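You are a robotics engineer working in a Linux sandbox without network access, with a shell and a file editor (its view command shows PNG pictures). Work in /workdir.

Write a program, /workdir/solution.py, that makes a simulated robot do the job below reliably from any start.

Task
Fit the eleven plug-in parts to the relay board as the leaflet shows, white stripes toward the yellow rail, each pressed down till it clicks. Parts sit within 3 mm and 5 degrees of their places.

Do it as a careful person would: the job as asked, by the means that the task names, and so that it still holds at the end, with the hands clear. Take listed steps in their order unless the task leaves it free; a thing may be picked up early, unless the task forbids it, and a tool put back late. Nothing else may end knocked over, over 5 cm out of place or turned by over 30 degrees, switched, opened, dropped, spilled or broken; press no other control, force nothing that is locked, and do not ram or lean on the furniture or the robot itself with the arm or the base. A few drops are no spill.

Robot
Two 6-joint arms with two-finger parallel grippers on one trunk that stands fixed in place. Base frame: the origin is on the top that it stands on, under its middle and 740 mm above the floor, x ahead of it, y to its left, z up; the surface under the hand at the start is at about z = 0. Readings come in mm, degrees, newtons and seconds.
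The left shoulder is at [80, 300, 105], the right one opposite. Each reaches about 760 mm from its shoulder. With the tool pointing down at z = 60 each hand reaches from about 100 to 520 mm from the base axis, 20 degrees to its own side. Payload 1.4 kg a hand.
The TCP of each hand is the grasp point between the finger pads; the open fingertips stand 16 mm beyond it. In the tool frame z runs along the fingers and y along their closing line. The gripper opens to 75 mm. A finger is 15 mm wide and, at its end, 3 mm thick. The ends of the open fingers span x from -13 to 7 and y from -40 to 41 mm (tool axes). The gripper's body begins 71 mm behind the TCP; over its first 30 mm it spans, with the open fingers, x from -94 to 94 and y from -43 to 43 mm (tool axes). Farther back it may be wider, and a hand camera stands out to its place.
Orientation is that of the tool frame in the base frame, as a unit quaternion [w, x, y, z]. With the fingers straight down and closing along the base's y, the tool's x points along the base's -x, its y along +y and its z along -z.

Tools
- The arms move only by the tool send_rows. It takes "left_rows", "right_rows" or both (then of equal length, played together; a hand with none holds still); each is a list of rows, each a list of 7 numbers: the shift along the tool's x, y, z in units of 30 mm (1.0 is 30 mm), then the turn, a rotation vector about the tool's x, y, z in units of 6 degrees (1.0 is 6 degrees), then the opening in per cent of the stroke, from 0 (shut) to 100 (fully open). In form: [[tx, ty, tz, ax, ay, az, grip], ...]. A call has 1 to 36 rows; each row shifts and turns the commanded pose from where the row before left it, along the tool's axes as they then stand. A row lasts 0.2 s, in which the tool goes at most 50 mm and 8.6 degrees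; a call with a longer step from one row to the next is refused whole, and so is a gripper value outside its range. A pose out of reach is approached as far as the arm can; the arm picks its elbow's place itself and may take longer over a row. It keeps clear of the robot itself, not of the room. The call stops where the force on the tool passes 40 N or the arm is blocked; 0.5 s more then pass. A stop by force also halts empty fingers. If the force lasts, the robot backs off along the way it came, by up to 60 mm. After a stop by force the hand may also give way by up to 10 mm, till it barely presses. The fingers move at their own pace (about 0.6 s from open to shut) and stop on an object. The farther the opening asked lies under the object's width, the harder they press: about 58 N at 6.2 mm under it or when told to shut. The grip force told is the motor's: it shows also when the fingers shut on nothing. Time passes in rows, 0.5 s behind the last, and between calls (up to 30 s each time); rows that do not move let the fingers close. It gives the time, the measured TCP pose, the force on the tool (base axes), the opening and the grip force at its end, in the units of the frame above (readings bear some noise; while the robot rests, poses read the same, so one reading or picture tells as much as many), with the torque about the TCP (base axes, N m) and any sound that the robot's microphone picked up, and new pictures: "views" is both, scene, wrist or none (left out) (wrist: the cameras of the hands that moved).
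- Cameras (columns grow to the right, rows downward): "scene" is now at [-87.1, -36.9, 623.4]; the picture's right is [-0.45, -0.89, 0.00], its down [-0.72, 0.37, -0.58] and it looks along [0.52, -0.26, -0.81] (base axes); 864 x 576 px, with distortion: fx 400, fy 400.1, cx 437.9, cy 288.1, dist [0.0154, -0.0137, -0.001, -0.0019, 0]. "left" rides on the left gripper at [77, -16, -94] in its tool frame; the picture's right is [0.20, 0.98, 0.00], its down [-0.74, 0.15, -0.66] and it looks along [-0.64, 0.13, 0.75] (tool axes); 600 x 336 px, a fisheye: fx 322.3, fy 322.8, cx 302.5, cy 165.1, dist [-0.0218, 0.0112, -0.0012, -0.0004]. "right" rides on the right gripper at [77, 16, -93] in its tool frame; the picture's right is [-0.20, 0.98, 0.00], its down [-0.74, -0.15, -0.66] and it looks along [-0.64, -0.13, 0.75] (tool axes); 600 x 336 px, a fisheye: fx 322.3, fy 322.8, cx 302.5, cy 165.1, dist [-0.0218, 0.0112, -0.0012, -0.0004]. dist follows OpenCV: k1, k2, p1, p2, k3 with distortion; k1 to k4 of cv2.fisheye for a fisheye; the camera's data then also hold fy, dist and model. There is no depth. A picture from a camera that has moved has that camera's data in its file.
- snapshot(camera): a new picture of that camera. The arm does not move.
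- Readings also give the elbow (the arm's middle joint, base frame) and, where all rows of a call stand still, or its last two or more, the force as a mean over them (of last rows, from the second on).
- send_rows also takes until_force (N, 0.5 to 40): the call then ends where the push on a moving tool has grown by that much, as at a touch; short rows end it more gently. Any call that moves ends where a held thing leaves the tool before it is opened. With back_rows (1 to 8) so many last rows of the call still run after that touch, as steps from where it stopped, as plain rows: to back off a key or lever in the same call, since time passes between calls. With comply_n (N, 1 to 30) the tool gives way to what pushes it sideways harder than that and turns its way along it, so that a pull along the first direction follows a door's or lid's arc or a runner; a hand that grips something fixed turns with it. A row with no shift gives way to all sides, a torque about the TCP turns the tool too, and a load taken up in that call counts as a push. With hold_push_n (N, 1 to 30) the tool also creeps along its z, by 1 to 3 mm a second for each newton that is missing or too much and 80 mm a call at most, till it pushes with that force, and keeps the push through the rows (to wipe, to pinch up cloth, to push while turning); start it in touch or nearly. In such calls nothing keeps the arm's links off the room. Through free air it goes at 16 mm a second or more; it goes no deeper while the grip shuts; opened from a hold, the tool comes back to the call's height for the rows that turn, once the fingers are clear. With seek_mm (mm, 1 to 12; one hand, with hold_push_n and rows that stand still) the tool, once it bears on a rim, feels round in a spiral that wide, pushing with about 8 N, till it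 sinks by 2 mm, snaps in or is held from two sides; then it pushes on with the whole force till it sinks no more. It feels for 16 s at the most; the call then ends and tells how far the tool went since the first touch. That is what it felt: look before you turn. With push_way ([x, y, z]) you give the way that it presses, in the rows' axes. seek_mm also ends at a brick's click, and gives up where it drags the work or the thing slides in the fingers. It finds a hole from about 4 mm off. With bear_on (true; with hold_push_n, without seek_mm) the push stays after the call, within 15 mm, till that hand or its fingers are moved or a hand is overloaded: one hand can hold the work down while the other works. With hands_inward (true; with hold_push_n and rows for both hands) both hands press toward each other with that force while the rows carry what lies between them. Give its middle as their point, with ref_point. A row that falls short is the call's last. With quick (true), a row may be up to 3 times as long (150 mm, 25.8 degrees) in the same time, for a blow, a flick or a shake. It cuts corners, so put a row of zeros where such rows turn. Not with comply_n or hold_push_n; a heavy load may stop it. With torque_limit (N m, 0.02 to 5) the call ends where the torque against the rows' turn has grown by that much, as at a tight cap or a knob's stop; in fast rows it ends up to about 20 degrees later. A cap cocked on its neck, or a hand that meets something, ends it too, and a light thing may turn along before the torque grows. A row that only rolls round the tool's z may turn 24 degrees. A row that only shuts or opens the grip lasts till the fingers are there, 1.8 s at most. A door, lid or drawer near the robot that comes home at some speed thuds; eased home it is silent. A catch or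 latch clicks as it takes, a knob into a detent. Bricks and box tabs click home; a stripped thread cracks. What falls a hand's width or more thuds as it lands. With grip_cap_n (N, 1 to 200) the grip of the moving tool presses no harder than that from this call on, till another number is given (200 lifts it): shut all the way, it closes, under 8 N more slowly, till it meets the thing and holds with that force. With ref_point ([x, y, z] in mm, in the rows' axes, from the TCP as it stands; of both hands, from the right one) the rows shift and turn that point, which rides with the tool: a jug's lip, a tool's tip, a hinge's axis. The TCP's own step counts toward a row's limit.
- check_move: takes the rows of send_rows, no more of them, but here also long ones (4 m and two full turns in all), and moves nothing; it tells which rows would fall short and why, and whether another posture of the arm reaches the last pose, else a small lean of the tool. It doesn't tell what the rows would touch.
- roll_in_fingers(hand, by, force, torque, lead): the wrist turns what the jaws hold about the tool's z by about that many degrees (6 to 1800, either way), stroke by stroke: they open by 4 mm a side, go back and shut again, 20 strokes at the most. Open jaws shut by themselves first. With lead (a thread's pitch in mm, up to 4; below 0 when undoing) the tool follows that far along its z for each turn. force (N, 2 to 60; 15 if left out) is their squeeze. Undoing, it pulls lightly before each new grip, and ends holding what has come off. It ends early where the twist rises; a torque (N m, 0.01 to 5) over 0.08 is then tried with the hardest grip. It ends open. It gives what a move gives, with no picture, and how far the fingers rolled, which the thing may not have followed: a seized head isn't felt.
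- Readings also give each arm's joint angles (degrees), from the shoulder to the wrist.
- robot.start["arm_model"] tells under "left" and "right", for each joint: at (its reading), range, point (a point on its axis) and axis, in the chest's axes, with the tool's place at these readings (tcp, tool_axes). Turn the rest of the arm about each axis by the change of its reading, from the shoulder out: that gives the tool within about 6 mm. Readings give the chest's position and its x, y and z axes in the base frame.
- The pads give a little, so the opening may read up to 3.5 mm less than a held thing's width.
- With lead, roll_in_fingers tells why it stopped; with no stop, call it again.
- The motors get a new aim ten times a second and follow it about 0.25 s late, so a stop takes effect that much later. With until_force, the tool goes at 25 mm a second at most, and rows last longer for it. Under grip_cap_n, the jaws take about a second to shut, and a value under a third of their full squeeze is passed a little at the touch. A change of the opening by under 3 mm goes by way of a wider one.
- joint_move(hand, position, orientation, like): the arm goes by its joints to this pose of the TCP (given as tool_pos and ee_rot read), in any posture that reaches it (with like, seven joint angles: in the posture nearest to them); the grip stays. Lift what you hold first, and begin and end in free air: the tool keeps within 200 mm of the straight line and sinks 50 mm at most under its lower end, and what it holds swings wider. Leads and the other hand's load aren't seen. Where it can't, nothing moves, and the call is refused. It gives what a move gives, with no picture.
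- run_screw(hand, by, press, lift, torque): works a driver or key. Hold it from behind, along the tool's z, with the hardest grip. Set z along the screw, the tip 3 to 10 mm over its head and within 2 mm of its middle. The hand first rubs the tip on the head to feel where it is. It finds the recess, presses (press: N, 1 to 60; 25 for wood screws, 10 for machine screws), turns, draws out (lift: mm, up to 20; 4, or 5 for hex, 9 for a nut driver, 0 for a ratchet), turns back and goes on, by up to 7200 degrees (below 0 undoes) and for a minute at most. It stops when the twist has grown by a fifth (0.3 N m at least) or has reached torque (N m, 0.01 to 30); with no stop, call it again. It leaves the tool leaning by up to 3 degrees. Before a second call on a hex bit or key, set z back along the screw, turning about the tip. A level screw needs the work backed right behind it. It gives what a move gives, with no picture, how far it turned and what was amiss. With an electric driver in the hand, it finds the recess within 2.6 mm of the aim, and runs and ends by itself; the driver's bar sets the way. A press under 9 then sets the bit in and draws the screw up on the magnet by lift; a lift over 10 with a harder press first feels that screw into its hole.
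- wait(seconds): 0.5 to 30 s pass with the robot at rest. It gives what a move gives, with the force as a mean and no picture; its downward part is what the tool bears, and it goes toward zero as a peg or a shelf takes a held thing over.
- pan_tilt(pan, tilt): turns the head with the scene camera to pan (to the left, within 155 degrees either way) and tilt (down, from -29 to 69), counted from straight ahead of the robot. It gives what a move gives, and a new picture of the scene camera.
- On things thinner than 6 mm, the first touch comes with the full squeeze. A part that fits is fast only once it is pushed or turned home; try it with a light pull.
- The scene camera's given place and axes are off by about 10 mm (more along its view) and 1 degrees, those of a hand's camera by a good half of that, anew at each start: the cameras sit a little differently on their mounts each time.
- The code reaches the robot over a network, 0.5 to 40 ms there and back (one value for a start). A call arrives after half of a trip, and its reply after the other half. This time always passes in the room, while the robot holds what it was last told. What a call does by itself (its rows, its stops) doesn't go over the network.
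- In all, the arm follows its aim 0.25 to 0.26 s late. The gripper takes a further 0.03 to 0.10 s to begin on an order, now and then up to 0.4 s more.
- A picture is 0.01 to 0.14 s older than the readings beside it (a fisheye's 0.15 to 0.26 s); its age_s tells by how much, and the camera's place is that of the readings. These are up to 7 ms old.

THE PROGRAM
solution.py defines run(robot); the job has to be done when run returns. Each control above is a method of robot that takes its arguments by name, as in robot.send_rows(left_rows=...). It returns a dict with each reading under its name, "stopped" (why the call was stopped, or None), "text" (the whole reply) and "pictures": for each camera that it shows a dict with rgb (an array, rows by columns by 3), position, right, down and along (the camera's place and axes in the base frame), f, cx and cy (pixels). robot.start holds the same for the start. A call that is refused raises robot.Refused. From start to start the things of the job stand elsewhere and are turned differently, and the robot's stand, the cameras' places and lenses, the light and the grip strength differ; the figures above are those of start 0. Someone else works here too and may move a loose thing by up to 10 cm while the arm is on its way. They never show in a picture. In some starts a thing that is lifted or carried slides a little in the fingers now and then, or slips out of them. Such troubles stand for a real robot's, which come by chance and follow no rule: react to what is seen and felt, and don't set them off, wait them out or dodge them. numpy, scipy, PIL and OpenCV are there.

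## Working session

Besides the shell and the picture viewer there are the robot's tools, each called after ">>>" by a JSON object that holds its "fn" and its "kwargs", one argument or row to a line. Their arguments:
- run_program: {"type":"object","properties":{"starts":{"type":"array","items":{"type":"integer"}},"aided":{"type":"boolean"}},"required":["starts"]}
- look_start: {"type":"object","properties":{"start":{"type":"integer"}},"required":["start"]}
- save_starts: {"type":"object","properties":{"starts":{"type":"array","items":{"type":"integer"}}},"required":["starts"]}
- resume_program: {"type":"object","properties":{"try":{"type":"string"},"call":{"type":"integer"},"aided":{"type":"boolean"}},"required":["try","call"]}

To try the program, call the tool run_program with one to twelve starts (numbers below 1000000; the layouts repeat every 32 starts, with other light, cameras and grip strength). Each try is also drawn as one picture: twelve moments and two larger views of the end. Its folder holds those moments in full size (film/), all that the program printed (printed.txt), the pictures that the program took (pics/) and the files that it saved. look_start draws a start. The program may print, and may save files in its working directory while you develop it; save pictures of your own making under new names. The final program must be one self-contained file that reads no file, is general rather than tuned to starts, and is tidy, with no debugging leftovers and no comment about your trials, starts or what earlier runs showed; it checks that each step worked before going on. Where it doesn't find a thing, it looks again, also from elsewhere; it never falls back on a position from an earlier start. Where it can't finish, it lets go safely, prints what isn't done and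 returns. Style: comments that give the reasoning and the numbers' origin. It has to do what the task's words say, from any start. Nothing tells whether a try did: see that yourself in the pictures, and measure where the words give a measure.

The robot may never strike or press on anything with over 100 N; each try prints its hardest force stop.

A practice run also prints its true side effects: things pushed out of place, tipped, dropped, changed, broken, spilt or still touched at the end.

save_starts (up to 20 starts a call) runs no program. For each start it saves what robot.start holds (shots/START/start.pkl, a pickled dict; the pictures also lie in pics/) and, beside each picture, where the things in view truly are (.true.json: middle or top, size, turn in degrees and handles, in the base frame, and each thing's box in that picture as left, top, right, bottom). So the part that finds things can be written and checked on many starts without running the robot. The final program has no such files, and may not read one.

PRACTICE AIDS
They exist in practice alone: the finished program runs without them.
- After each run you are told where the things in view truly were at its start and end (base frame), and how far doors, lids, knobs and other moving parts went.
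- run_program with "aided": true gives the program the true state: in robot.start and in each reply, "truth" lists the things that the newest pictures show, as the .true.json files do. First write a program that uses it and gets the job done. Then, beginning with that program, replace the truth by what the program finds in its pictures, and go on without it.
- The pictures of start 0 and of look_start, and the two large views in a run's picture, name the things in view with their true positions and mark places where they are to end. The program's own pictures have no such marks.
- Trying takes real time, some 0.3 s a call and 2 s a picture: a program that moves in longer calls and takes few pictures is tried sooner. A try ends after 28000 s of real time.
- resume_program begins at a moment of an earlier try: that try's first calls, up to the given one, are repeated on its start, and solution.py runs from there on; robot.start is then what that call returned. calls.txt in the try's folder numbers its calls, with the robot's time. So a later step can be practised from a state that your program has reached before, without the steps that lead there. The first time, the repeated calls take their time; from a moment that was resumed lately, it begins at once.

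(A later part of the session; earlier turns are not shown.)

```bash
cd /workdir; cat src/40_arm.py src/44_survey.py src/46_room.py
```

```text
# ---------------------------------------------------------------------------- the arms
# A posture is six angles: heading, shoulder, elbow, wrist pitch, wrist yaw (0 is straight)
# and roll. The lengths are those of robot.start["arm_model"], the same for both arms.

BASES = {"left": np.array([60.0, 300.0, 0.0]), "right": np.array([60.0, -300.0, 0.0])}
SHOULDER_OUT, SHOULDER_UP = 20.4, 104.7
UPPER_ARM, FOREARM, CROOK, WRIST_LINK = 264.0, 251.9, 13.77, 73.65
WRIST_TO_TCP = np.array([44.0, 0.0, 166.4])
# The joints' ranges; the elbow ends where the arm is straight.
JOINT_LOW = np.array([-148.0, -88.0, CROOK, -88.0, -88.0, -118.0])
JOINT_HIGH = np.array([148.0, 118.0, 175.0, 88.0, 88.0, 118.0])
STROKE = 75.0
# How far a joint truly stands from its reading: an offset (degrees), a give under gravity
# (degrees per N m) and a play (degrees). These are measured values for this type of arm, and
# their spreads; the offsets have to be found anew each time.
USUAL_ERRORS = np.array([[0] * 6, [0, 0.02, 0, 0.35, 0, 0], [-0.11, 0, 0, -0.04, -0.06, -0.08]])
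ERROR_SPREADS = np.array([[2.5] * 6, [1e-3, 0.05, 0.1, 0.2, 0.25, 1e-3], [0.05] * 6])
# The hand cameras as drawn: place, and the picture's right and line of sight, in tool axes.
MOUNTS = {"left": ((77.45, -16.2, -93.8), (0.2026, 0.9793, -0.0004), (-0.6432, 0.1334, 0.754)),
          "right": ((77.42, 16.09, -93.74), (-0.2029, 0.9792, 0.0), (-0.643, -0.1332, 0.7542))}


def drawn_mount(hand):
    place, right, along = MOUNTS[hand]
    axes = np.array([right, np.cross(along, right), along]).T
    return pose(Rotation.from_matrix(axes).as_matrix(), place)


def arm_plane(heading):
    """Outward and leftward unit vectors for headings in radians, given as a column."""
    zero = np.zeros_like(heading)
    return (np.concatenate([np.cos(heading), np.sin(heading), zero], -1),
            np.concatenate([-np.sin(heading), np.cos(heading), zero], -1))


def chain(hand, postures):
    """Tool poses, a point on each joint's axis, and these axes, for any array of postures."""
    heading, shoulder, elbow, pitch, yaw, roll = np.moveaxis(np.radians(postures)[..., None], -2, 0)
    out, left = arm_plane(heading)

    def way(lean):
        return out * np.sin(lean) + UP * np.cos(lean)

    lean = shoulder + elbow + pitch
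    links = [BASES[hand] + 0 * out, SHOULDER_OUT * out + SHOULDER_UP * UP, UPPER_ARM * way(shoulder),
             FOREARM * way(shoulder + elbow - np.radians(CROOK)), WRIST_LINK * way(lean), 0 * out]
    joints = np.cumsum(np.stack(links, -2), -2)
    across, z = way(lean + np.pi / 2), way(lean) * np.cos(yaw) - left * np.sin(yaw)
    x = across * np.cos(roll) + np.cross(z, across) * np.sin(roll)
    tools = np.tile(np.eye(4), (*x.shape[:-1], 1, 1))
    tools[..., :3, :3] = np.stack([x, np.cross(z, x), z], -1)
    tools[..., :3, 3] = joints[..., 5, :] + tools[..., :3, :3] @ WRIST_TO_TCP
    return tools, joints, np.stack([UP + 0 * out, left, left, left, across, z], -2)


def postures_for(hand, tools):
    """The postures that give these tool poses; out of reach the elbow comes out below its range."""
    x, z = tools[..., :3, 0], tools[..., :3, 2]
    wrist = tools[..., :3, 3] - tools[..., :3, :3] @ WRIST_TO_TCP - BASES[hand]
    heading = np.arctan2(wrist[..., 1], wrist[..., 0])
    out, left = arm_plane(heading[..., None])
    yaw = np.arcsin(np.clip(-(z * left).sum(-1), -1, 1))
    lean = np.arctan2((z * out).sum(-1), z[..., 2]) % (2 * np.pi)
    across = out * np.cos(lean)[..., None] - UP * np.sin(lean)[..., None]
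    roll = np.arctan2((x * np.cross(z, across)).sum(-1), (x * across).sum(-1))
    far = (wrist * out).sum(-1) - SHOULDER_OUT - WRIST_LINK * np.sin(lean)
    high = wrist[..., 2] - SHOULDER_UP - WRIST_LINK * np.cos(lean)
    cosine = (far ** 2 + high ** 2 - UPPER_ARM ** 2 - FOREARM ** 2) / (2 * UPPER_ARM * FOREARM)
    bend = np.arccos(np.clip(cosine, -1, 1))
    shoulder = np.arctan2(far, high) - np.arctan2(FOREARM * np.sin(bend),
                                                  UPPER_ARM + FOREARM * np.cos(bend))
    elbow = bend + np.radians(CROOK) - np.maximum(cosine - 1, 0)
    return np.degrees(np.stack([heading, shoulder, elbow, lean - shoulder - elbow, yaw, roll], -1))


def gravity_torques(hand, postures):
    """Rough joint torques in N m, from masses of 1.3, 1, 0.5 and 0.9 kg along the arm."""
    tools, joints, axes = chain(hand, postures)
    gripper = joints[..., 5, :] + 56 * tools[..., :3, 2]
    torques = np.zeros(np.shape(postures))
    for place, mass, carried_by in ((joints[..., 2, :], 1.3, 2), (joints[..., 3, :], 1.0, 3),
                                    (joints[..., 4, :], 0.5, 4), (gripper, 0.9, 6)):
        moments = np.cross(place[..., None, :] - joints, -0.00981 * mass * UP)
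        torques[..., :carried_by] += (moments * axes).sum(-1)[..., :carried_by]
    return torques


class Arm:
    """One arm. Its methods take and give true poses: the readings corrected by `errors`."""

    ROW_SHIFT, ROW_TURN = 40.0, 7.5     # under the 50 mm and 8.6 degrees that a row may have

    def __init__(self, robot, hand):
        self.robot, self.hand, self.base = robot, hand, BASES[hand]
        self.errors = USUAL_ERRORS
        self.play, self.read = np.zeros(6), None
        self.take(robot.start)
        self.opening, self.parked = STROKE, False

    def take(self, reply):
        """Note a reply's readings. The TCP is told more finely than the angles, so it trims them."""
        mirror = -1 if self.hand == "left" else 1
        read = np.delete(reply[self.hand + "_joint angles"], 2) - [0, 0, 0, 0, 90, 0]
        read *= [mirror, 1, 1, 1, mirror, mirror]
        tool, joints, axes = chain(self.hand, read)
        levers = np.radians(np.cross(axes, tool[:3, 3] - joints)).T
        miss = reply[self.hand + "_tool_pos"] - tool[:3, 3]
        read += levers.T @ np.linalg.solve(levers @ levers.T + 4 * np.eye(3), miss)
        if self.read is not None:
            self.play = np.clip(self.play + (read - self.read) / 0.15, -1, 1)
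        self.read, self.reply = read, reply
        self.width = reply[self.hand + "_width"]
        self.force = np.array(reply[self.hand + "_ft_force"])

    def causes(self, read):
        """What each row of `errors` is multiplied by at these readings."""
        ones = np.ones(np.shape(read))
        return np.stack([ones, gravity_torques(self.hand, read), ones * self.play], -2)

    def readings_for(self, postures):
        rough = postures - self.errors[0]
        return postures - (self.errors * self.causes(rough)).sum(-2)

    @property
    def posture(self):
        return self.read + (self.errors * self.causes(self.read)).sum(0)

    @property
    def tool(self):
        return chain(self.hand, self.posture)[0]

    def spare(self, postures):
        """Degrees that are left to the nearest end of a joint's range."""
        read = postures - self.errors[0]
        return np.minimum(read - JOINT_LOW, JOINT_HIGH - read).min(-1)

    def send(self, postures, opening=None, rest=0, **options):
        """One row to each posture, then `rest` still rows. True if all of them were played."""
        self.opening = self.opening if opening is None else float(np.clip(opening, 0, STROKE))
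        grip = 100 * self.opening / STROKE
        read = self.readings_for(np.vstack([self.posture, *postures]))
        tools = chain(self.hand, read)[0]
        rows = []
        for before, after in zip(tools, tools[1:]):
            step = inverse(before) @ after
            rows.append([*step[:3, 3] / 30, *np.degrees(rotvec_of(step[:3, :3])) / 6, grip])
        rows = np.array(rows + [[0, 0, 0, 0, 0, 0, grip]] * rest).tolist()
        for first in range(0, len(rows), 36):
            self.take(self.robot.send_rows(**{self.hand + "_rows": rows[first:first + 36]}, **options))
            if self.reply["stopped"] or any("out of reach" in key for key in self.reply):
                return False
        return True

    def paced(self, path, longest=ROW_SHIFT):
        """The fewest postures along path(0..1) whose steps each fit into a row."""
        for count in itertools.count(1):
            postures = path(np.linspace(0, 1, count + 1)[:, None])
            tools = chain(self.hand, postures)[0]
            shifts = np.linalg.norm(np.diff(tools[:, :3, 3], axis=0), axis=1)
            cosines = ((tools[1:, :3, :3] * tools[:-1, :3, :3]).sum((1, 2)) - 1) / 2
            if shifts.max() <= longest and cosines.min() >= np.cos(np.radians(self.ROW_TURN)):
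                return list(postures[1:])

    def swing(self, stations, **options):
        """Go by the joints through these postures."""
        stations = [self.posture, *stations]
        return self.send([posture for a, b in zip(stations, stations[1:])
                          for posture in self.paced(lambda s, a=a, b=b: a + s * (b - a))], **options)

    def slide(self, target, longest=ROW_SHIFT, **options):
        """Go to a tool pose in a straight line."""
        start = self.tool
        twist = twist_between(start, target, start[:3, 3])

        def line(shares):
            tools = np.array([twisted(start, share * twist, start[:3, 3]) for share in shares])
            return postures_for(self.hand, tools)

        return self.send(self.paced(line, longest), **options)

    def settle(self, target, within):
        """The soft joints stop a little short; add what is missing till it is small."""
        for _ in range(4):
            miss = twist_between(self.tool, target, target[:3, 3])
            if np.linalg.norm(miss * [1, 1, 1, 50, 50, 50]) < within:
                break
            self.slide(target, rest=1)

# ------------------------------------------------------------------------ calibration

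class Thing:
    """Something whose pose is known to within `doubt` mm. `resting` things stand flat, at their
    present height."""

    def __init__(self, kind, shape, frame, resting=True, doubt=0.0):
        self.kind, self.shape, self.resting, self.doubt = kind, shape, resting, doubt
        self.pose = self.first_pose = frame

    @property
    def middle(self):
        return apply(self.pose, self.shape.middle)

    @property
    def body(self):
        return self.shape, self.pose

    def block(self):
        """Its place is in doubt, but not its height."""
        sideways = self.doubt * np.sqrt(1 - np.minimum(self.pose[2, :3] ** 2, 1))
        return Block(self.pose, self.shape.low - sideways, self.shape.high + sideways)

    def prior(self, shift, angle, height, tilt):
        """Stiffness of the pose; `height` and `tilt` count for a resting thing only."""
        if self.resting:
            return stiffness([shift, shift, height], [tilt, tilt, angle])
        return stiffness(shift, angle)


def lever(arm_length):
    """Turns a twist about one point into the twist about a point this far from it."""
    matrix = np.eye(6)
    matrix[:3, 3:] = np.cross(np.eye(3), arm_length).T
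    return matrix


class Survey:
    """Finds the joints' errors, the cameras' true mounts and the things' poses that together
    explain all pictures best (least squares). It gets better with every thing looked at."""

    # What is left unexplained in a camera's pose, in mm and degrees.
    UNEXPLAINED = np.linalg.inv(stiffness(0.4, 0.1))

    def __init__(self, arms):
        self.arms, self.sightings, self.weighed = arms, [], 0
        # For each camera: the twist of its mount, in its own axes.
        self.mounts = {name: np.zeros(6) for name in ("left", "right", "scene")}

    def mount(self, camera):
        drawn = drawn_mount(camera) if camera in self.arms else np.eye(4)
        return drawn @ pose(turn(self.mounts[camera][3:]), self.mounts[camera][:3])

    def place(self, picture):
        """Give a picture the pose that the calibration now tells for it."""
        if picture.camera not in self.arms:
            picture.pose = picture.told @ self.mount("scene")
            return
        posture = picture.read + (self.arms[picture.camera].errors * picture.causes).sum(0)
        picture.tool, picture.joints, picture.axes = chain(picture.camera, posture)
        picture.pose = picture.tool @ self.mount(picture.camera)
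        picture.fingers = [(picture.finger_shape, picture.tool)]

    def add(self, picture, fit, thing=None):
        """Note a fit in one picture, in the camera's axes. Without a thing it is of the fingers."""
        axes = np.kron(np.eye(2), picture.pose[:3, :3])
        information, pull = axes.T @ fit.information @ axes, axes.T @ fit.pull
        pivot = apply(inverse(picture.pose), fit.pivot)
        spread = lever(pivot) @ self.UNEXPLAINED @ lever(pivot).T
        softening = np.linalg.inv(np.eye(6) + information @ spread)
        view = copy.copy(picture)
        view.raw = view.rgb = view.features = None
        self.sightings.append((view, thing, inverse(picture.pose) @ fit.pose, pivot,
                               softening @ information, softening @ pull))

    def solve(self, pictures, rounds=3):
        """Improve all unknowns, and place these pictures anew."""
        things = list(dict.fromkeys(thing for _, thing, *_ in self.sightings if thing))
        mount_at = {name: 6 * i for i, name in enumerate(self.mounts)}
        arm_at = {name: 18 + 18 * i for i, name in enumerate(self.arms)}
        thing_at = {thing: 54 + 6 * i for i, thing in enumerate(things)}
        # The task gives the cameras' errors: 10 mm and 1 degree, about half that on a hand.
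        priors = np.concatenate(
            [np.diag(stiffness([4, 4, 7], 0.5))] * 2 + [np.diag(stiffness([10, 10, 20], 1))]
            + [ERROR_SPREADS.ravel() ** -2] * 2
            + [np.diag(thing.prior(100, 30, 0.25, 0.2 if thing.shape is BOARD else 0.6)) for thing in things])
        for _ in range(rounds):
            now = np.concatenate(
                [*self.mounts.values()] + [(arm.errors - USUAL_ERRORS).ravel() for arm in self.arms.values()]
                + [twist_between(t.first_pose, t.pose, t.middle) for t in things])
            matrix, vector = np.diag(priors), -priors * now
            self.strains = []
            for picture, thing, relative, pivot, information, pull in self.sightings:
                self.place(picture)
                columns = [mount_at[picture.camera] + np.arange(6)]
                slopes = [-lever(pivot)]
                if thing:
                    to_camera = np.kron(np.eye(2), picture.pose[:3, :3].T)
                    point = apply(picture.pose, pivot)
                    columns.append(thing_at[thing] + np.arange(6))
                    slopes.append(to_camera @ lever(point - thing.middle))
                    if picture.camera in self.arms:
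                        swings = np.c_[np.cross(picture.axes, point - picture.joints), picture.axes]
                        columns.append(arm_at[picture.camera] + np.arange(18))
                        slopes += [-to_camera @ np.radians(swings.T) * cause for cause in picture.causes]
                predicted = inverse(picture.pose) @ (thing.pose if thing else picture.tool)
                miss = twist_between(predicted, relative, pivot)
                columns, slopes = np.concatenate(columns), np.hstack(slopes)
                # A fit that has gone wrong disagrees with all the others, and is weighed down.
                self.strains.append(miss @ information @ miss)
                trust = 1 / (1 + self.strains[-1] / 40) if len(self.strains) <= self.weighed else 1
                matrix[np.ix_(columns, columns)] += trust * slopes.T @ information @ slopes
                vector[columns] += trust * slopes.T @ (information @ miss + pull)
            step = np.linalg.solve(matrix, vector)
            for name, at in mount_at.items():
                self.mounts[name] = self.mounts[name] + step[at:at + 6]
            for name, at in arm_at.items():
                self.arms[name].errors = self.arms[name].errors + step[at:at + 18].reshape(3, 6)
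            for thing, at in thing_at.items():
                thing.pose = twisted(thing.pose, step[at:at + 6], thing.middle)
        self.weighed = len(self.sightings)
        for picture in pictures:
            self.place(picture)

# ------------------------------------------------------------------- keeping clear

def finger_spheres(opening):
    """Rows of x, y, z, radius in the tool frame that fill both fingers."""
    sections = np.array(FINGER_SECTIONS[::-1])
    spheres = []
    for z in (FINGERTIP - 1.5, 10, 5, -1, -8, -16, -26, -37, -50, -62):
        back, front, inner, outer = (np.interp(z, sections[:, 0], c) for c in sections.T[1:])
        radius = (outer - inner) / 2
        count = max(3, int((front - back) / (2 * radius + 1)) + 1)
        spheres += [(x, side * (opening + inner + outer) / 2, z, radius) for side in (-1, 1)
                    for x in np.linspace(back + radius, front - radius, count)]
    return np.array(spheres)


def palm_spheres(hand):
    """The gripper's rail plate and motor, and the camera on its rod."""
    side = -1 if hand == "left" else 1
    plate = [(x, y, -79, 10) for x in np.linspace(-84, -4, 5) for y in np.linspace(-35, 35, 5)]
    motor = [(-44, 0, z, 36) for z in (-112, -140, -168)] + [(-84, 0, -100, 18)]
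    rod = [(-20 + 100 * s, side * 18 * s, -125 + 12 * s, 8) for s in np.linspace(0.2, 0.9, 5)]
    return np.array(plate + motor + rod + [(88, side * 18, -107, 19)], float)


def shape_spheres(shape, frame):
    """Points on a part's edges, to stand for it while it is carried."""
    ticks = [np.linspace(a, b, 5) for a, b in zip(shape.low, shape.high)]
    grid = np.array(list(itertools.product(*ticks)))
    rim = grid[((grid == shape.low) | (grid == shape.high)).sum(1) >= 2]
    nearest = np.linalg.norm(rim[:, None] - shape.corners, axis=2).argmin(1)
    points = np.where(shape.distance(rim)[:, None] < 0.5, rim, shape.corners[nearest])
    points = np.unique(apply(frame, points).round(2), axis=0)
    return np.c_[points, np.zeros(len(points))]


def link_spheres(joints):
    """Centres and radii of spheres along the upper arm, the forearm and the wrist."""
    shares = np.array([0.3, 0.5, 0.7, 0.85, 1])[:, None]
    centres = [joints[..., i:i + 1, :] * (1 - shares) + joints[..., i + 1:i + 2, :] * shares
               for i in (1, 2)] + [joints[..., 4:5, :]]
    return np.concatenate(centres, -2), np.array([38] * 4 + [50] + [42] * 5 + [45.0])


class Block:
    """An obstacle: a box, swollen by a radius and by the doubt about its place."""

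    def __init__(self, frame, low, high, swell=0.0):
        self.axes, self.swell = frame[:3, :3], swell
        self.middle = apply(frame, (np.array(low) + high) / 2)
        self.half = (np.array(high) - low) / 2

    def distance(self, points):
        beyond = np.abs((points - self.middle) @ self.axes) - self.half
        outside = np.sqrt((np.maximum(beyond, 0) ** 2).sum(-1))
        return outside + np.minimum(beyond.max(-1), 0) - self.swell


def post(x, y, radius, top):
    return Block(pose(position=(x, y, 0)), (0, 0, -100), (0, 0, top - radius), radius)


def gaps(blocks, centres, radii, most):
    """The gap between each row of spheres and each block; gaps over `most` read as `most`."""
    result = np.full((len(centres), len(blocks)), float(most))
    if len(centres):
        middles = centres.mean(1)
        reach = (np.linalg.norm(centres - middles[:, None], axis=2) + radii).max() + most
        for column, block in enumerate(blocks):
            near = np.flatnonzero(block.distance(middles) < reach)
            if len(near):
                result[near, column] = np.minimum((block.distance(centres[near]) - radii).min(1), most)
    return result


def carried(tools, spheres):
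    return spheres[:, :3] @ np.swapaxes(tools[..., :3, :3], -1, -2) + tools[..., None, :3, 3]


def fold_gaps(arm, postures, opening):
    """How far the hand is from where the robot stops it short of its own upper arm, base and
    base plate. The robot reckons by its readings, and with these thick sizes (from check_move)."""
    tools, joints, _ = chain(arm.hand, arm.readings_for(postures))
    fingers, palm = finger_spheres(opening)[::3], palm_spheres(arm.hand)
    spheres = np.vstack([fingers, palm])
    thickness = np.r_[np.full(len(fingers), 47), np.where(palm[:, 2] > -80, 56, 34)]
    centres, upper = carried(tools, spheres), (joints[:, 2] - joints[:, 1])[:, None]
    offsets = centres - joints[:, None, 1]
    share = np.clip((offsets * upper).sum(-1, keepdims=True) / UPPER_ARM ** 2, 0, 1)
    result = np.linalg.norm(offsets - share * upper, axis=-1) - thickness
    plate = Block(pose(position=arm.base), (-17, -92, 0), (17, 92, 51), 17)
    column = post(*arm.base[:2], 55, 158).distance(centres) + 12 * (thickness == 47)
    return (np.minimum(result, np.minimum(plate.distance(centres), column)) - spheres[:, 3]).min(1)


def flat_top(height):
    return Block(np.eye(4), (-3000, -3000, -500), (3000, 3000, height))


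class Room:
    """What one arm has to keep clear of."""

    # The fingertips may come close to things, as they are where the camera is most exact; the
    # rest of the hand and the arm keep this much more distance. Gaps over FAR do not matter.
    PALM_MARGIN, ARM_MARGIN, FAR = 3.0, 10.0, 40.0

    def __init__(self, arm, blocks):
        self.arm, self.blocks = arm, blocks
        self.palm = palm_spheres(arm.hand)

    def gaps(self, postures, opening, load=None, most=FAR):
        """For each posture, the gap to each block; `load` are the spheres of a carried part."""
        tools, joints, _ = chain(self.arm.hand, postures)
        fingers = finger_spheres(opening) if load is None else np.vstack([finger_spheres(opening), load])
        groups = [(carried(tools, fingers), fingers[:, 3]),
                  (carried(tools, self.palm), self.palm[:, 3] + self.PALM_MARGIN)]
        links, radii = link_spheres(joints)
        groups += [(links[:, part], radii[part] + self.ARM_MARGIN) for part in (slice(5), slice(5, None))]
        return np.min([gaps(self.blocks, *group, most) for group in groups], 0)

    def clearance(self, postures, opening, load=None, most=FAR):
        """The smallest gap in each posture; negative also where the robot would refuse it."""
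        result = self.gaps(postures, opening, load, most).min(1, initial=most)
        return np.where(fold_gaps(self.arm, postures, opening) > 2, result, -1) if len(postures) else result

    def route(self, start, goal, opening, load=None, margin=10.0):
        """Postures to swing through from start to goal, or None. A way costs its length, and
        more where it is close to things. Near its ends it may be as tight as the ends are."""
        stations = [start, goal]
        for end in (start, goal):
            drawn_back = np.r_[end[0], -15, 100, 55, 0, end[5]]
            stations += [end + [swing, -lift, 0, 0, 0, 0] for swing, lift in ((0, 5), (0, 12), (0, 25), (-9, 6), (9, 6))]
            stations += [end + [0, -12, 14, 0, 0, 0], end + [0, 0, -15, -10, 0, 0],
                         (end + drawn_back) / 2 - [0, 8, 0, 0, 0, 0], drawn_back, drawn_back * [1, 1, 1, 1, 1, 0]]
        stations = np.array(stations)
        lengths = np.linalg.norm((stations[:, None] - stations) * [1, 1, 1, 0.5, 0.5, 0.3], axis=2) + 4

        def all_gaps(postures):
            # The robot's own sizes include a margin, so next to none is added to them.
            own = 3 * fold_gaps(self.arm, postures, opening) + margin - 3
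            return np.c_[self.gaps(postures, opening, load), np.minimum(own, self.FAR)]

        at_ends, tcps = all_gaps(stations[:2]), chain(self.arm.hand, stations[:2])[0][:, :3, 3]

        @functools.cache
        def cost(i, j):
            postures = np.linspace(stations[i], stations[j], int(lengths[i, j] / 2) + 2)
            found = all_gaps(postures)
            gone = np.linalg.norm(chain(self.arm.hand, postures)[0][:, None, :3, 3] - tcps, axis=2)
            if (found < np.minimum((at_ends - 2.5 + 0.1 * gone[..., None]).min(1), margin)).any():
                return np.inf
            return lengths[i, j] * (1 + 4 * (((1 - found / self.FAR) ** 2).max(1)).mean())

        # A leg is first queued at its length alone, and looked at only when its turn comes.
        queue, done = [(0.0, 0.0, True, [0])], set()
        while queue:
            _, spent, priced, way = heapq.heappop(queue)
            here = way[-1]
            if here in done:
                continue
            if not priced:
                spent += cost(*way[-2:])
                if spent < np.inf:
                    heapq.heappush(queue, (spent + lengths[here, 1] - 4, spent, True, way))
            elif here == 1:
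                return list(stations[way[1:]])
            else:
                done.add(here)
                for station in set(range(len(stations))) - done:
                    if station == 1 or self.arm.spare(stations[station]) > 2:
                        hope = spent + lengths[here, station] + lengths[station, 1] - 4
                        heapq.heappush(queue, (hope, spent, False, way + [station]))
        return None
```

```bash
cd /workdir; cat src/50_find.py src/52_locate.py src/54_spot.py
```

```text
# ------------------------------------------------------------------ finding the fixtures

def ramp(value, low, high):
    return np.clip((value - low) / (high - low), 0, 1)


def band(value, low, high, soft):
    return ramp(np.minimum(value - low, high - value), -soft, soft)


# Ranges of log(red / green) and of log(blue / green), and the least green value.
TINTS = {"pcb": ((-3, -0.42), (-3, -0.2), 0), "rail": ((-0.03, 0.38), (-3, -0.55), 0),
         "pink": ((0.17, 0.5), (-0.08, 0.12), 35), "beige": ((0.02, 0.35), (-0.4, -0.09), 40),
         "bench": ((-0.22, -0.07), (-0.02, 0.14), 42), "paper": ((-0.04, 0.12), (-0.2, 0.0), 100),
         "sign": ((-3, -0.6), (0.25, 3), 0), "white": ((-0.12, 0.16), (-0.25, 0.03), 120),
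         "orange": ((0.3, 0.65), (-3, -0.35), 0), "yellow": ((0.0, 0.3), (-3, -0.55), 30),
         "red": ((0.6, 3), (-0.35, 0.1), 0), "purple": ((0.08, 0.7), (0.26, 3), 0),
         "blue": ((-0.7, -0.28), (0.16, 0.5), 25), "green": ((-3, -0.36), (-0.65, -0.19), 0),
         "black": ((-0.1, 0.16), (-0.16, 0.1), -20)}


def likeness(rgb, material):
    """From 0 to 1: how much each pixel looks like the material, in light or shade."""
    red, green, blue = np.moveaxis(np.log(np.maximum(rgb, 0) + 12), -1, 0)
    reds, blues, darkest = TINTS[material]
    bright = ramp(-rgb[..., 1], -85, -62) if material == "black" else ramp(rgb[..., 1] - darkest, -15, 15)
    return band(red - green, *reds, 0.03) * band(blue - green, *blues, 0.03) * bright


def lay_template(picture, patches, low, high, yaws, cell):
    """Score a flat pattern at every place between the corners `low` and `high` and at every
    yaw. A patch is (material, z, weight, rectangles). Gives the scores, xs and ys."""
    half = int(max(np.hypot(max(map(abs, xs)), max(map(abs, ys)))
                   for *_, rectangles in patches for xs, ys in rectangles) / cell) + 1
    xs, ys = (np.arange(a - half * cell, b + half * cell + 1e-6, cell) for a, b in zip(low, high))
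    grid = np.stack(np.meshgrid(xs, ys, indexing="ij"), -1)
    maps = []
    for material, z, _, _ in patches:
        points = np.dstack([grid, np.full(grid.shape[:2], z)])
        pixels = picture.project(points)
        seen = picture.shows(pixels)
        if picture.fingers:
            rays = unit(points - picture.eye).reshape(-1, 3)
            seen &= cast(picture.fingers, picture.eye, rays)[1].reshape(seen.shape) < 0
        likely = likeness(Picture.sample(picture.rgb, pixels), material)
        maps.append(np.where(seen, likely - 0.3, 0).astype(np.float32))
    local = np.stack(np.meshgrid(*[np.arange(-half, half + 1) * cell] * 2, indexing="ij"), -1)
    scores = []
    for yaw in yaws:
        x, y = np.moveaxis(local @ about_z(yaw)[:2, :2], -1, 0)
        score = 0
        for (_, _, weight, rectangles), seen in zip(patches, maps):
            mask = sum(ramp(np.minimum(x - xa, xb - x), -cell / 2, cell / 2)
                       * ramp(np.minimum(y - ya, yb - y), -cell / 2, cell / 2)
                       for (xa, xb), (ya, yb) in rectangles).astype(np.float32)
            score = score + weight * cv2.matchTemplate(seen, mask / mask.sum(), cv2.TM_CCORR)
        scores.append(score)
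    return np.array(scores), xs[half:-half], ys[half:-half]


def best_laid(scores, xs, ys, yaws):
    turned, i, j = np.unravel_index(scores.argmax(), scores.shape)
    return pose(about_z(yaws[turned]), (xs[i], ys[j], 0)), scores.max()


def border(wide, deep, width):
    """Four rectangles that frame one of the given half sizes."""
    return [((-wide, wide), (deep, deep + width)), ((-wide, wide), (-deep - width, -deep)),
            ((wide, wide + width), (-deep, deep)), ((-wide - width, -wide), (-deep, deep))]


def socket_patches(material):
    return [(span(x, wide), span(y, deep))
            for x, y, wide, deep, _, made_of in SOCKETS.values() if made_of == material]


BOARD_PATTERN = [("pcb", PCB_TOP, 1.5, [((-125, 125), (-78, 78))]),
                 ("pcb", PCB_TOP, -1.0, border(128, 82, 14)),
                 ("rail", PCB_TOP, 0.6, [((-125, 125), (-88, -78))]),
                 ("black", PCB_TOP + 8, 0.5, socket_patches("black")),
                 ("beige", PCB_TOP + 8, 0.4, socket_patches("beige"))]
# The leaflet's card leans back by 0.47 mm for each mm of height.
LEAFLET_PATTERN = [("paper", 8, 1.0, [((-210, 210), (-98, -88))]),
                   ("bench", 0, 0.6, [((-210, 210), (-122, -102))]),
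                   ("paper", 0, -1.0, [((-210, 210), (-122, -102))]),
                   ("paper", 30, 0.4, [((-210, -190), (-95, -70)), ((190, 210), (-95, -70))]),
                   ("paper", 30, -0.4, [((-235, -215), (-100, -80)), ((215, 235), (-100, -80))])]
BLOCK_PATTERN = [("pink", 12, 1.0, [((-85, 85), (-70, 70))]), ("pink", 12, -0.6, border(88, 73, 10))]


def find_pattern(picture, pattern, middle, reach, yaws):
    """Where the pattern fits best within `reach` of a point: coarsely first, then finely."""
    frame, _ = best_laid(*lay_template(picture, pattern, middle[:2] - reach, middle[:2] + reach, yaws, 8), yaws)
    near, yaws = frame[:2, 3], heading_of(frame[:, 0]) + np.arange(-4, 4.1, 1)
    return best_laid(*lay_template(picture, pattern, near - 12, near + 12, yaws, 3), yaws)


def wall_distance(picture, board):
    """How far behind the board's middle the blue strip at the foot of the wall stands, or None."""
    rows, columns = np.nonzero(likeness(picture.rgb[::2, ::2], "sign") > 0.9)
    depths = apply(inverse(board), picture.on_level(2.0 * np.c_[columns, rows], 0))[:, 1] if len(rows) else rows
    counts, limits = np.histogram(depths, np.arange(150, 800, 5))
    # A blue relay gives a few dozen such pixels, the strip hundreds, over 100 mm of depth.
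    strip = np.flatnonzero((np.convolve(counts > 3, np.ones(12), "valid") == 12))
    return limits[strip[0]] if len(strip) else None


def fit_fingers(picture):
    """Shift the fingers' outline till it is dark inside and bright outside, then fit its edges."""
    shape, frame = picture.fingers.pop()
    edges = Edges(picture, shape, frame, outline_only=True)
    dark = cv2.GaussianBlur(ramp(-picture.rgb.max(2), -105, -80), (0, 0), 3)
    inward = 5 * edges.normals[::2] * -np.sign(edges.step[::2, :1])
    steps = np.arange(-15, 15.1, 2.5)
    shifts = np.array(list(itertools.product(steps, steps, 2 * steps))) @ picture.pose[:3, :3].T
    pixels = picture.project(apply(frame, edges.local[::2]) + shifts[:, None])
    contrast = picture.sample(dark, pixels + inward) - picture.sample(dark, pixels - inward)
    start = shifted(frame, shifts[(contrast * picture.shows(pixels)).sum(1).argmax()])
    fit = Fit([picture], shape, start, stiffness(8, 0.7), (10, 7, 5, 3, 2, 2), pivot=picture.eye,
              outline_only=True)
    picture.fingers.append((shape, frame))
    return fit

# ------------------------------------------------------------------- a part's full pose

class Crop:
    """The piece of a picture round a point, as a camera aimed at that point would show it. It
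    scores poses of a part by how well each pixel that the part would cover suits its material."""

    HALF, PITCH = 80, 0.6      # pixels, and mm a pixel at the point's distance

    def __init__(self, picture, point, colour, bodies=()):
        self.picture, self.eye = picture, picture.eye
        self.distance = np.linalg.norm(point - self.eye)
        self.axes, self.focal = axes_along(unit(point - self.eye)), self.distance / self.PITCH
        steps = np.arange(-self.HALF, self.HALF + 1.0)
        self.rays = unit(np.stack(np.meshgrid(steps, steps, self.focal), -1)[:, :, 0]) @ self.axes.T
        pixels = picture.project(self.eye + self.rays)
        rgb = picture.sample(picture.rgb, pixels)
        own, bench, white, pink = (likeness(rgb, name) for name in (colour, "bench", "white", "pink"))
        # Nothing can be told where a known body is in front, or behind in the part's own colour.
        few = self.rays[::2, ::2]
        bodies = [*picture.fingers, *bodies]
        depth, body, material, _ = (a.reshape(*few.shape[:2], -1) for a in cast(bodies, self.eye, few.reshape(-1, 3)))
        alike = np.isin(material, [MATERIAL[name] for name in LOOKS_LIKE.get(colour, (colour,))])
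        hidden = (depth < self.distance - 15) | ((body >= 0) & (body < len(picture.fingers)) & (depth < self.distance + 15))

        def widened(mask):
            return cv2.dilate(cv2.resize(mask.astype(np.float32), own.shape), np.ones((5, 5)))

        alike, shown = widened(alike), picture.shows(pixels, 1)
        doubtful = np.maximum(widened(hidden) * (1 - own * (1 - alike)), 0)
        self.own = own * (1 - alike) * shown
        ground = np.maximum(bench, 0.7 * pink) * (1 - own)
        other = np.clip(1 - own - ground - white, 0, 1)
        maps = np.zeros((len(MATERIAL), *own.shape), np.float32)
        maps[MATERIAL[colour]] = self.own + 0.15 * own * alike - ground - 0.9 * white - 0.4 * other
        maps[MATERIAL["white"]] = 2.5 * white - 1.5 * own - ground - 0.2 * other
        maps[MATERIAL["metal"]] = 0.8 * (white + other) - 0.5 * own - 0.6 * ground
        maps[MATERIAL["pins"]] = 0.5 * (white + other) + 0.4 * own - 0.2 * ground
        maps[MATERIAL["hole"]] = 2.5 * ramp(-rgb[..., 1], -60, -40) * (1 - 0.6 * own) - 0.3 * own - ground - white
        maps *= shown * (1 - doubtful)
        maps[:, [0, -1]] = maps[:, :, [0, -1]] = -0.5
        self.maps, self.white = maps, white * (1 - doubtful) * shown

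    def seeds(self):
        """Rays to the thickest patches of the part's colour, the most central first."""
        thick = cv2.GaussianBlur(self.own, (0, 0), 8 / self.PITCH)
        rows, columns = np.nonzero((thick == cv2.dilate(thick, np.ones((21, 21)))) & (thick > 0.12))
        order = np.argsort(np.hypot(rows - self.HALF, columns - self.HALF))
        return self.rays[rows[order], columns[order]]

    def scores(self, kind, rotations, middles, count):
        """Scores of many poses, from `count` points of the nearest aspect; mm2 that suit."""
        points, materials, areas = kind.aspects
        offsets = middles - self.eye
        aspect = (np.einsum("nji,nj->ni", rotations, offsets) @ SIGHT_LINES.T).argmax(1)
        to_camera = (np.swapaxes(rotations, 1, 2) @ self.axes).astype(np.float32)
        local = points[aspect, :count] @ to_camera + (offsets @ self.axes).astype(np.float32)[:, None]
        pixels = (local[..., :2] * (self.focal / local[..., 2:]) + (self.HALF + 0.5)).astype(np.int32)
        np.clip(pixels, 0, 2 * self.HALF, out=pixels)
        values = self.maps[materials[aspect, :count], pixels[..., 1], pixels[..., 0]]
        return values.mean(1) * areas[aspect] * self.distance ** 2 / (offsets ** 2).sum(1)

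    def score(self, kind, frame):
        """The exact score of one pose, the best that it could be, and the stripe's area seen."""
        _, body, material, _ = cast([(kind.shape, frame)], self.eye, self.rays.reshape(-1, 3))
        covered = np.flatnonzero(body == 0)
        values = self.maps.reshape(len(MATERIAL), -1)[material[covered], covered]
        on_stripe = covered[material[covered] == MATERIAL["white"]]
        return np.array([values.sum(), np.count_nonzero(values), self.white.ravel()[on_stripe].sum()]) * self.PITCH ** 2


# What else in the models has a part's colour.
LOOKS_LIKE = {"black": ("black", "finger", "hole"), "green": ("green", "pcb", "header"),
              "yellow": ("yellow", "rail")}


def first_guesses(kind, crop, ray, ground):
    """All attitudes in steps of 15 degrees, each resting where the ray meets the part's middle."""
    spins = np.array([about_z(angle) for angle in range(0, 360, 15)])
    aimed = np.array([axes_along(line).T for line in SIGHT_LINES[::2]])
    flat = (spins[:, None] @ kind.lying).reshape(-1, 3, 3)
    rotations = np.vstack([flat, (axes_along(ray) @ spins[:, None] @ aimed).reshape(-1, 3, 3)])
    heights = -(rotations[:, 2] @ (kind.shape.hull - kind.shape.middle).T).min(1)
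    level = ground(crop.eye + ray * (12 - crop.eye[2]) / min(ray[2], -0.1))
    reach = (heights + level - crop.eye[2]) / min(ray[2], -0.1)
    return rotations, crop.eye + ray * reach[:, None]


def climb(rate, rotations, middles, stages, rng):
    """Keep the best poses and let each try random small changes. A stage is (poses kept, tries
    of each, points scored, spread in mm, spread in degrees)."""
    for keep, tries, count, shift, angle in stages:
        best = np.argsort(-rate(rotations, middles, count))
        if keep < 100:
            best = distinct(rotations, middles, best, keep)
        rotations, middles = rotations[best[:keep]], middles[best[:keep]]
        for _ in range(3):
            changes = rng.normal(size=(len(middles), tries, 6)) * rng.uniform(0.2, 1.3, (len(middles), tries, 1))
            changes[:, 0] = 0
            changes[:, 1::3, 3:] = 0
            changes[:, 2::3, 3:5] = 0
            turns = Rotation.from_rotvec(np.radians(angle) * changes[..., 3:].reshape(-1, 3)).as_matrix()
            tried = (turns @ np.repeat(rotations, tries, 0), (middles[:, None] + shift * changes[..., :3]).reshape(-1, 3))
            best = rate(*tried, count).reshape(-1, tries).argmax(1) + tries * np.arange(len(middles))
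            rotations, middles = tried[0][best], tried[1][best]
    rates = rate(rotations, middles, 400)
    best = distinct(rotations, middles, np.argsort(-rates), len(rates))
    return rotations[best], middles[best], rates[best]


def distinct(rotations, middles, order, most):
    """The first poses in this order that differ from all before them by 20 degrees or 6 mm."""
    kept = []
    while len(order) and len(kept) < most:
        kept.append(order[0])
        cosines = ((rotations[order] * rotations[kept[-1]]).sum((1, 2)) - 1) / 2
        order = order[(cosines < 0.94) | (np.linalg.norm(middles[order] - middles[kept[-1]], axis=1) > 6)]
    return np.array(kept)


def laid_flat(kind, frame, ground):
    """The nearest pose in which the part lies flat, if the given one is close to it."""
    up = frame[2, :3]
    lying = max(kind.lying, key=lambda rotation: rotation[2] @ up)
    axes = turn_between(frame[:3, :3] @ lying[2], UP) @ frame[:3, :3]
    middle = apply(frame, kind.shape.middle)
    flat = pose(axes, middle - axes @ kind.shape.middle)
    corners = apply(flat, kind.shape.hull)
    feet = corners[corners[:, 2] < corners[:, 2].min() + 1]
    drop = ground(feet).min() - corners[:, 2].min()
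    return shifted(flat, drop * UP) if lying[2] @ up > np.cos(np.radians(12)) and abs(drop) < 8 else None


class Guess:
    """A pose of a part that has been fitted to the edges in some crops, and its merit."""

    def __init__(self, kind, frame, resting, crops, bodies):
        self.kind, self.resting, self.start = kind, resting, frame
        prior = stiffness([4, 4, 1], [0.7, 0.7, 8]) if resting else stiffness(4, 6)
        self.fit = Fit([crop.picture for crop in crops], kind.shape, frame, prior, (5, 4, 3, 2, 2), bodies)
        self.pose, self.middle = self.fit.pose, apply(self.fit.pose, kind.shape.middle)
        area, most, self.stripe = sum(crop.score(kind, self.pose) for crop in crops)
        self.filled = area / max(most, 100)
        self.merit = (area + most * 0.3 * self.fit.share) / len(crops) * (1.02 if resting else 1)


def locate(kinds, pictures, point, bodies, ground):
    """Guesses, best first, at the part that the pictures show near a point. `ground` gives the
    height of what it may rest on; `bodies` are the known things around it."""
    crops = [Crop(picture, point, kinds[0].colour, bodies) for picture in pictures]
    lead = max(crops, key=lambda crop: crop.own.sum())
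    rng, found = np.random.default_rng(0), []
    for kind in kinds:
        def rate(rotations, middles, count, kind=kind):
            corners = (kind.shape.hull - kind.shape.middle) @ np.swapaxes(rotations, 1, 2) + middles[:, None]
            hovering = np.abs((corners[..., 2] - ground(corners)).min(1))
            suits = sum(crop.scores(kind, rotations, middles, count) for crop in crops) / len(crops)
            return suits - 6 * np.clip(hovering - 1.5, 0, 15)

        for ray in lead.seeds()[:1]:
            stages = [(400, 5, 64, 2.5, 5), (60, 10, 160, 1.5, 5), (14, 18, 400, 1.0, 3), (10, 18, 400, 0.5, 2)]
            found += [(merit, kind, pose(rotation, middle - rotation @ kind.shape.middle)) for rotation, middle, merit
                      in zip(*climb(rate, *first_guesses(kind, lead, ray, ground), stages, rng))]
    found.sort(key=lambda entry: -entry[0])
    guesses = []
    for merit, kind, frame in found[:6]:
        if merit > max(0.85 * found[0][0], 30):
            flat = laid_flat(kind, frame, ground)
            guesses.append(Guess(kind, frame, False, crops, bodies))
            if flat is not None:
                guesses.append(Guess(kind, flat, True, crops, bodies))
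    return sorted(guesses, key=lambda guess: -guess.merit)

# ------------------------------------------------------------------------ spotting parts

PART_COLOURS = ("black", "purple", "red", "yellow", "blue", "orange", "green")


class Spot:
    """A patch of a part's colour that has not yet been looked at closely."""

    def __init__(self, colour, point, area):
        self.colour, self.middle, self.area = colour, point, area

    def block(self):
        return Block(pose(position=self.middle * [1, 1, 0]), (0, 0, -50), (0, 0, 20), 26)


def in_good_view(picture, point, margin):
    """Whether a point is seen steeply and closely enough to tell what lies there."""
    offset = point - picture.eye
    return (picture.shows(picture.project(point), margin) and unit(offset)[2] < -0.45
            and offset @ picture.pose[:3, 2] > 0 and np.linalg.norm(offset) < (380 if picture.fisheye else 1400))


def coloured_patches(picture, bodies, ground):
    """Spots that have a part's size and colour and that none of the known bodies explains."""
    columns, rows = np.meshgrid(*(np.arange(1, size, 3) for size in picture.size))
    rays = picture.rays(np.dstack([columns, rows])).reshape(-1, 3)
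    _, body, material, _ = (a.reshape(*rows.shape, -1) for a in cast([*bodies, *picture.fingers], picture.eye, rays))
    smooth = cv2.GaussianBlur(picture.rgb, (0, 0), 0.7)
    brush = np.ones((5, 5) if picture.fisheye else (3, 3))

    def widened(mask):
        mask = cv2.dilate(mask.astype(np.uint8), brush)
        return cv2.resize(mask, tuple(picture.size), interpolation=cv2.INTER_NEAREST) > 0

    calm = np.maximum(np.maximum(likeness(smooth, "bench"), likeness(smooth, "pink")), widened(body >= 0))
    spots = []
    for colour in PART_COLOURS:
        # The leaflet shows parts of every colour.
        alike = [MATERIAL[name] for name in ("paper", "finger", *LOOKS_LIKE.get(colour, (colour,)))]
        mask = ((likeness(smooth, colour) > 0.5) & ~widened(np.isin(material, alike))).astype(np.uint8)
        mask = cv2.morphologyEx(cv2.morphologyEx(mask, cv2.MORPH_CLOSE, brush), cv2.MORPH_OPEN, brush)
        _, labels, stats, middles = cv2.connectedComponentsWithStats(mask)
        depths = cv2.distanceTransform(mask, cv2.DIST_L2, 3)
        for label in np.flatnonzero(stats[1:, 4] > 20) + 1:
            point = picture.on_level(middles[label], 12 + ground(picture.on_level(middles[label], 12)))
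            scale = np.linalg.norm(point - picture.eye) / picture.focal[0]
            area, patch = stats[label, 4] * scale ** 2, labels == label
            if not (in_good_view(picture, point, 12) and 80 < area < 2600 and stats[label, 2:4].max() * scale < 90):
                continue
            thickness = depths[patch].max() * scale
            around = calm[cv2.dilate(patch.astype(np.uint8), np.ones((11, 11))) > mask].mean()
            # Shadows and the robot are dark too, but thinner or lighter (over 50) than the
            # buzzer, or they run out of the picture.
            inside = picture.shows(np.array([stats[label, :2], stats[label, :2] + stats[label, 2:4]]), 2).all()
            if (thickness > 7.5 and around > 0.55 and np.median(smooth[patch, 1]) < 50 and inside
                    if colour == "black" else thickness > 3.5 and around > 0.2):
                spots.append(Spot(colour, point, area))
    return spots
```

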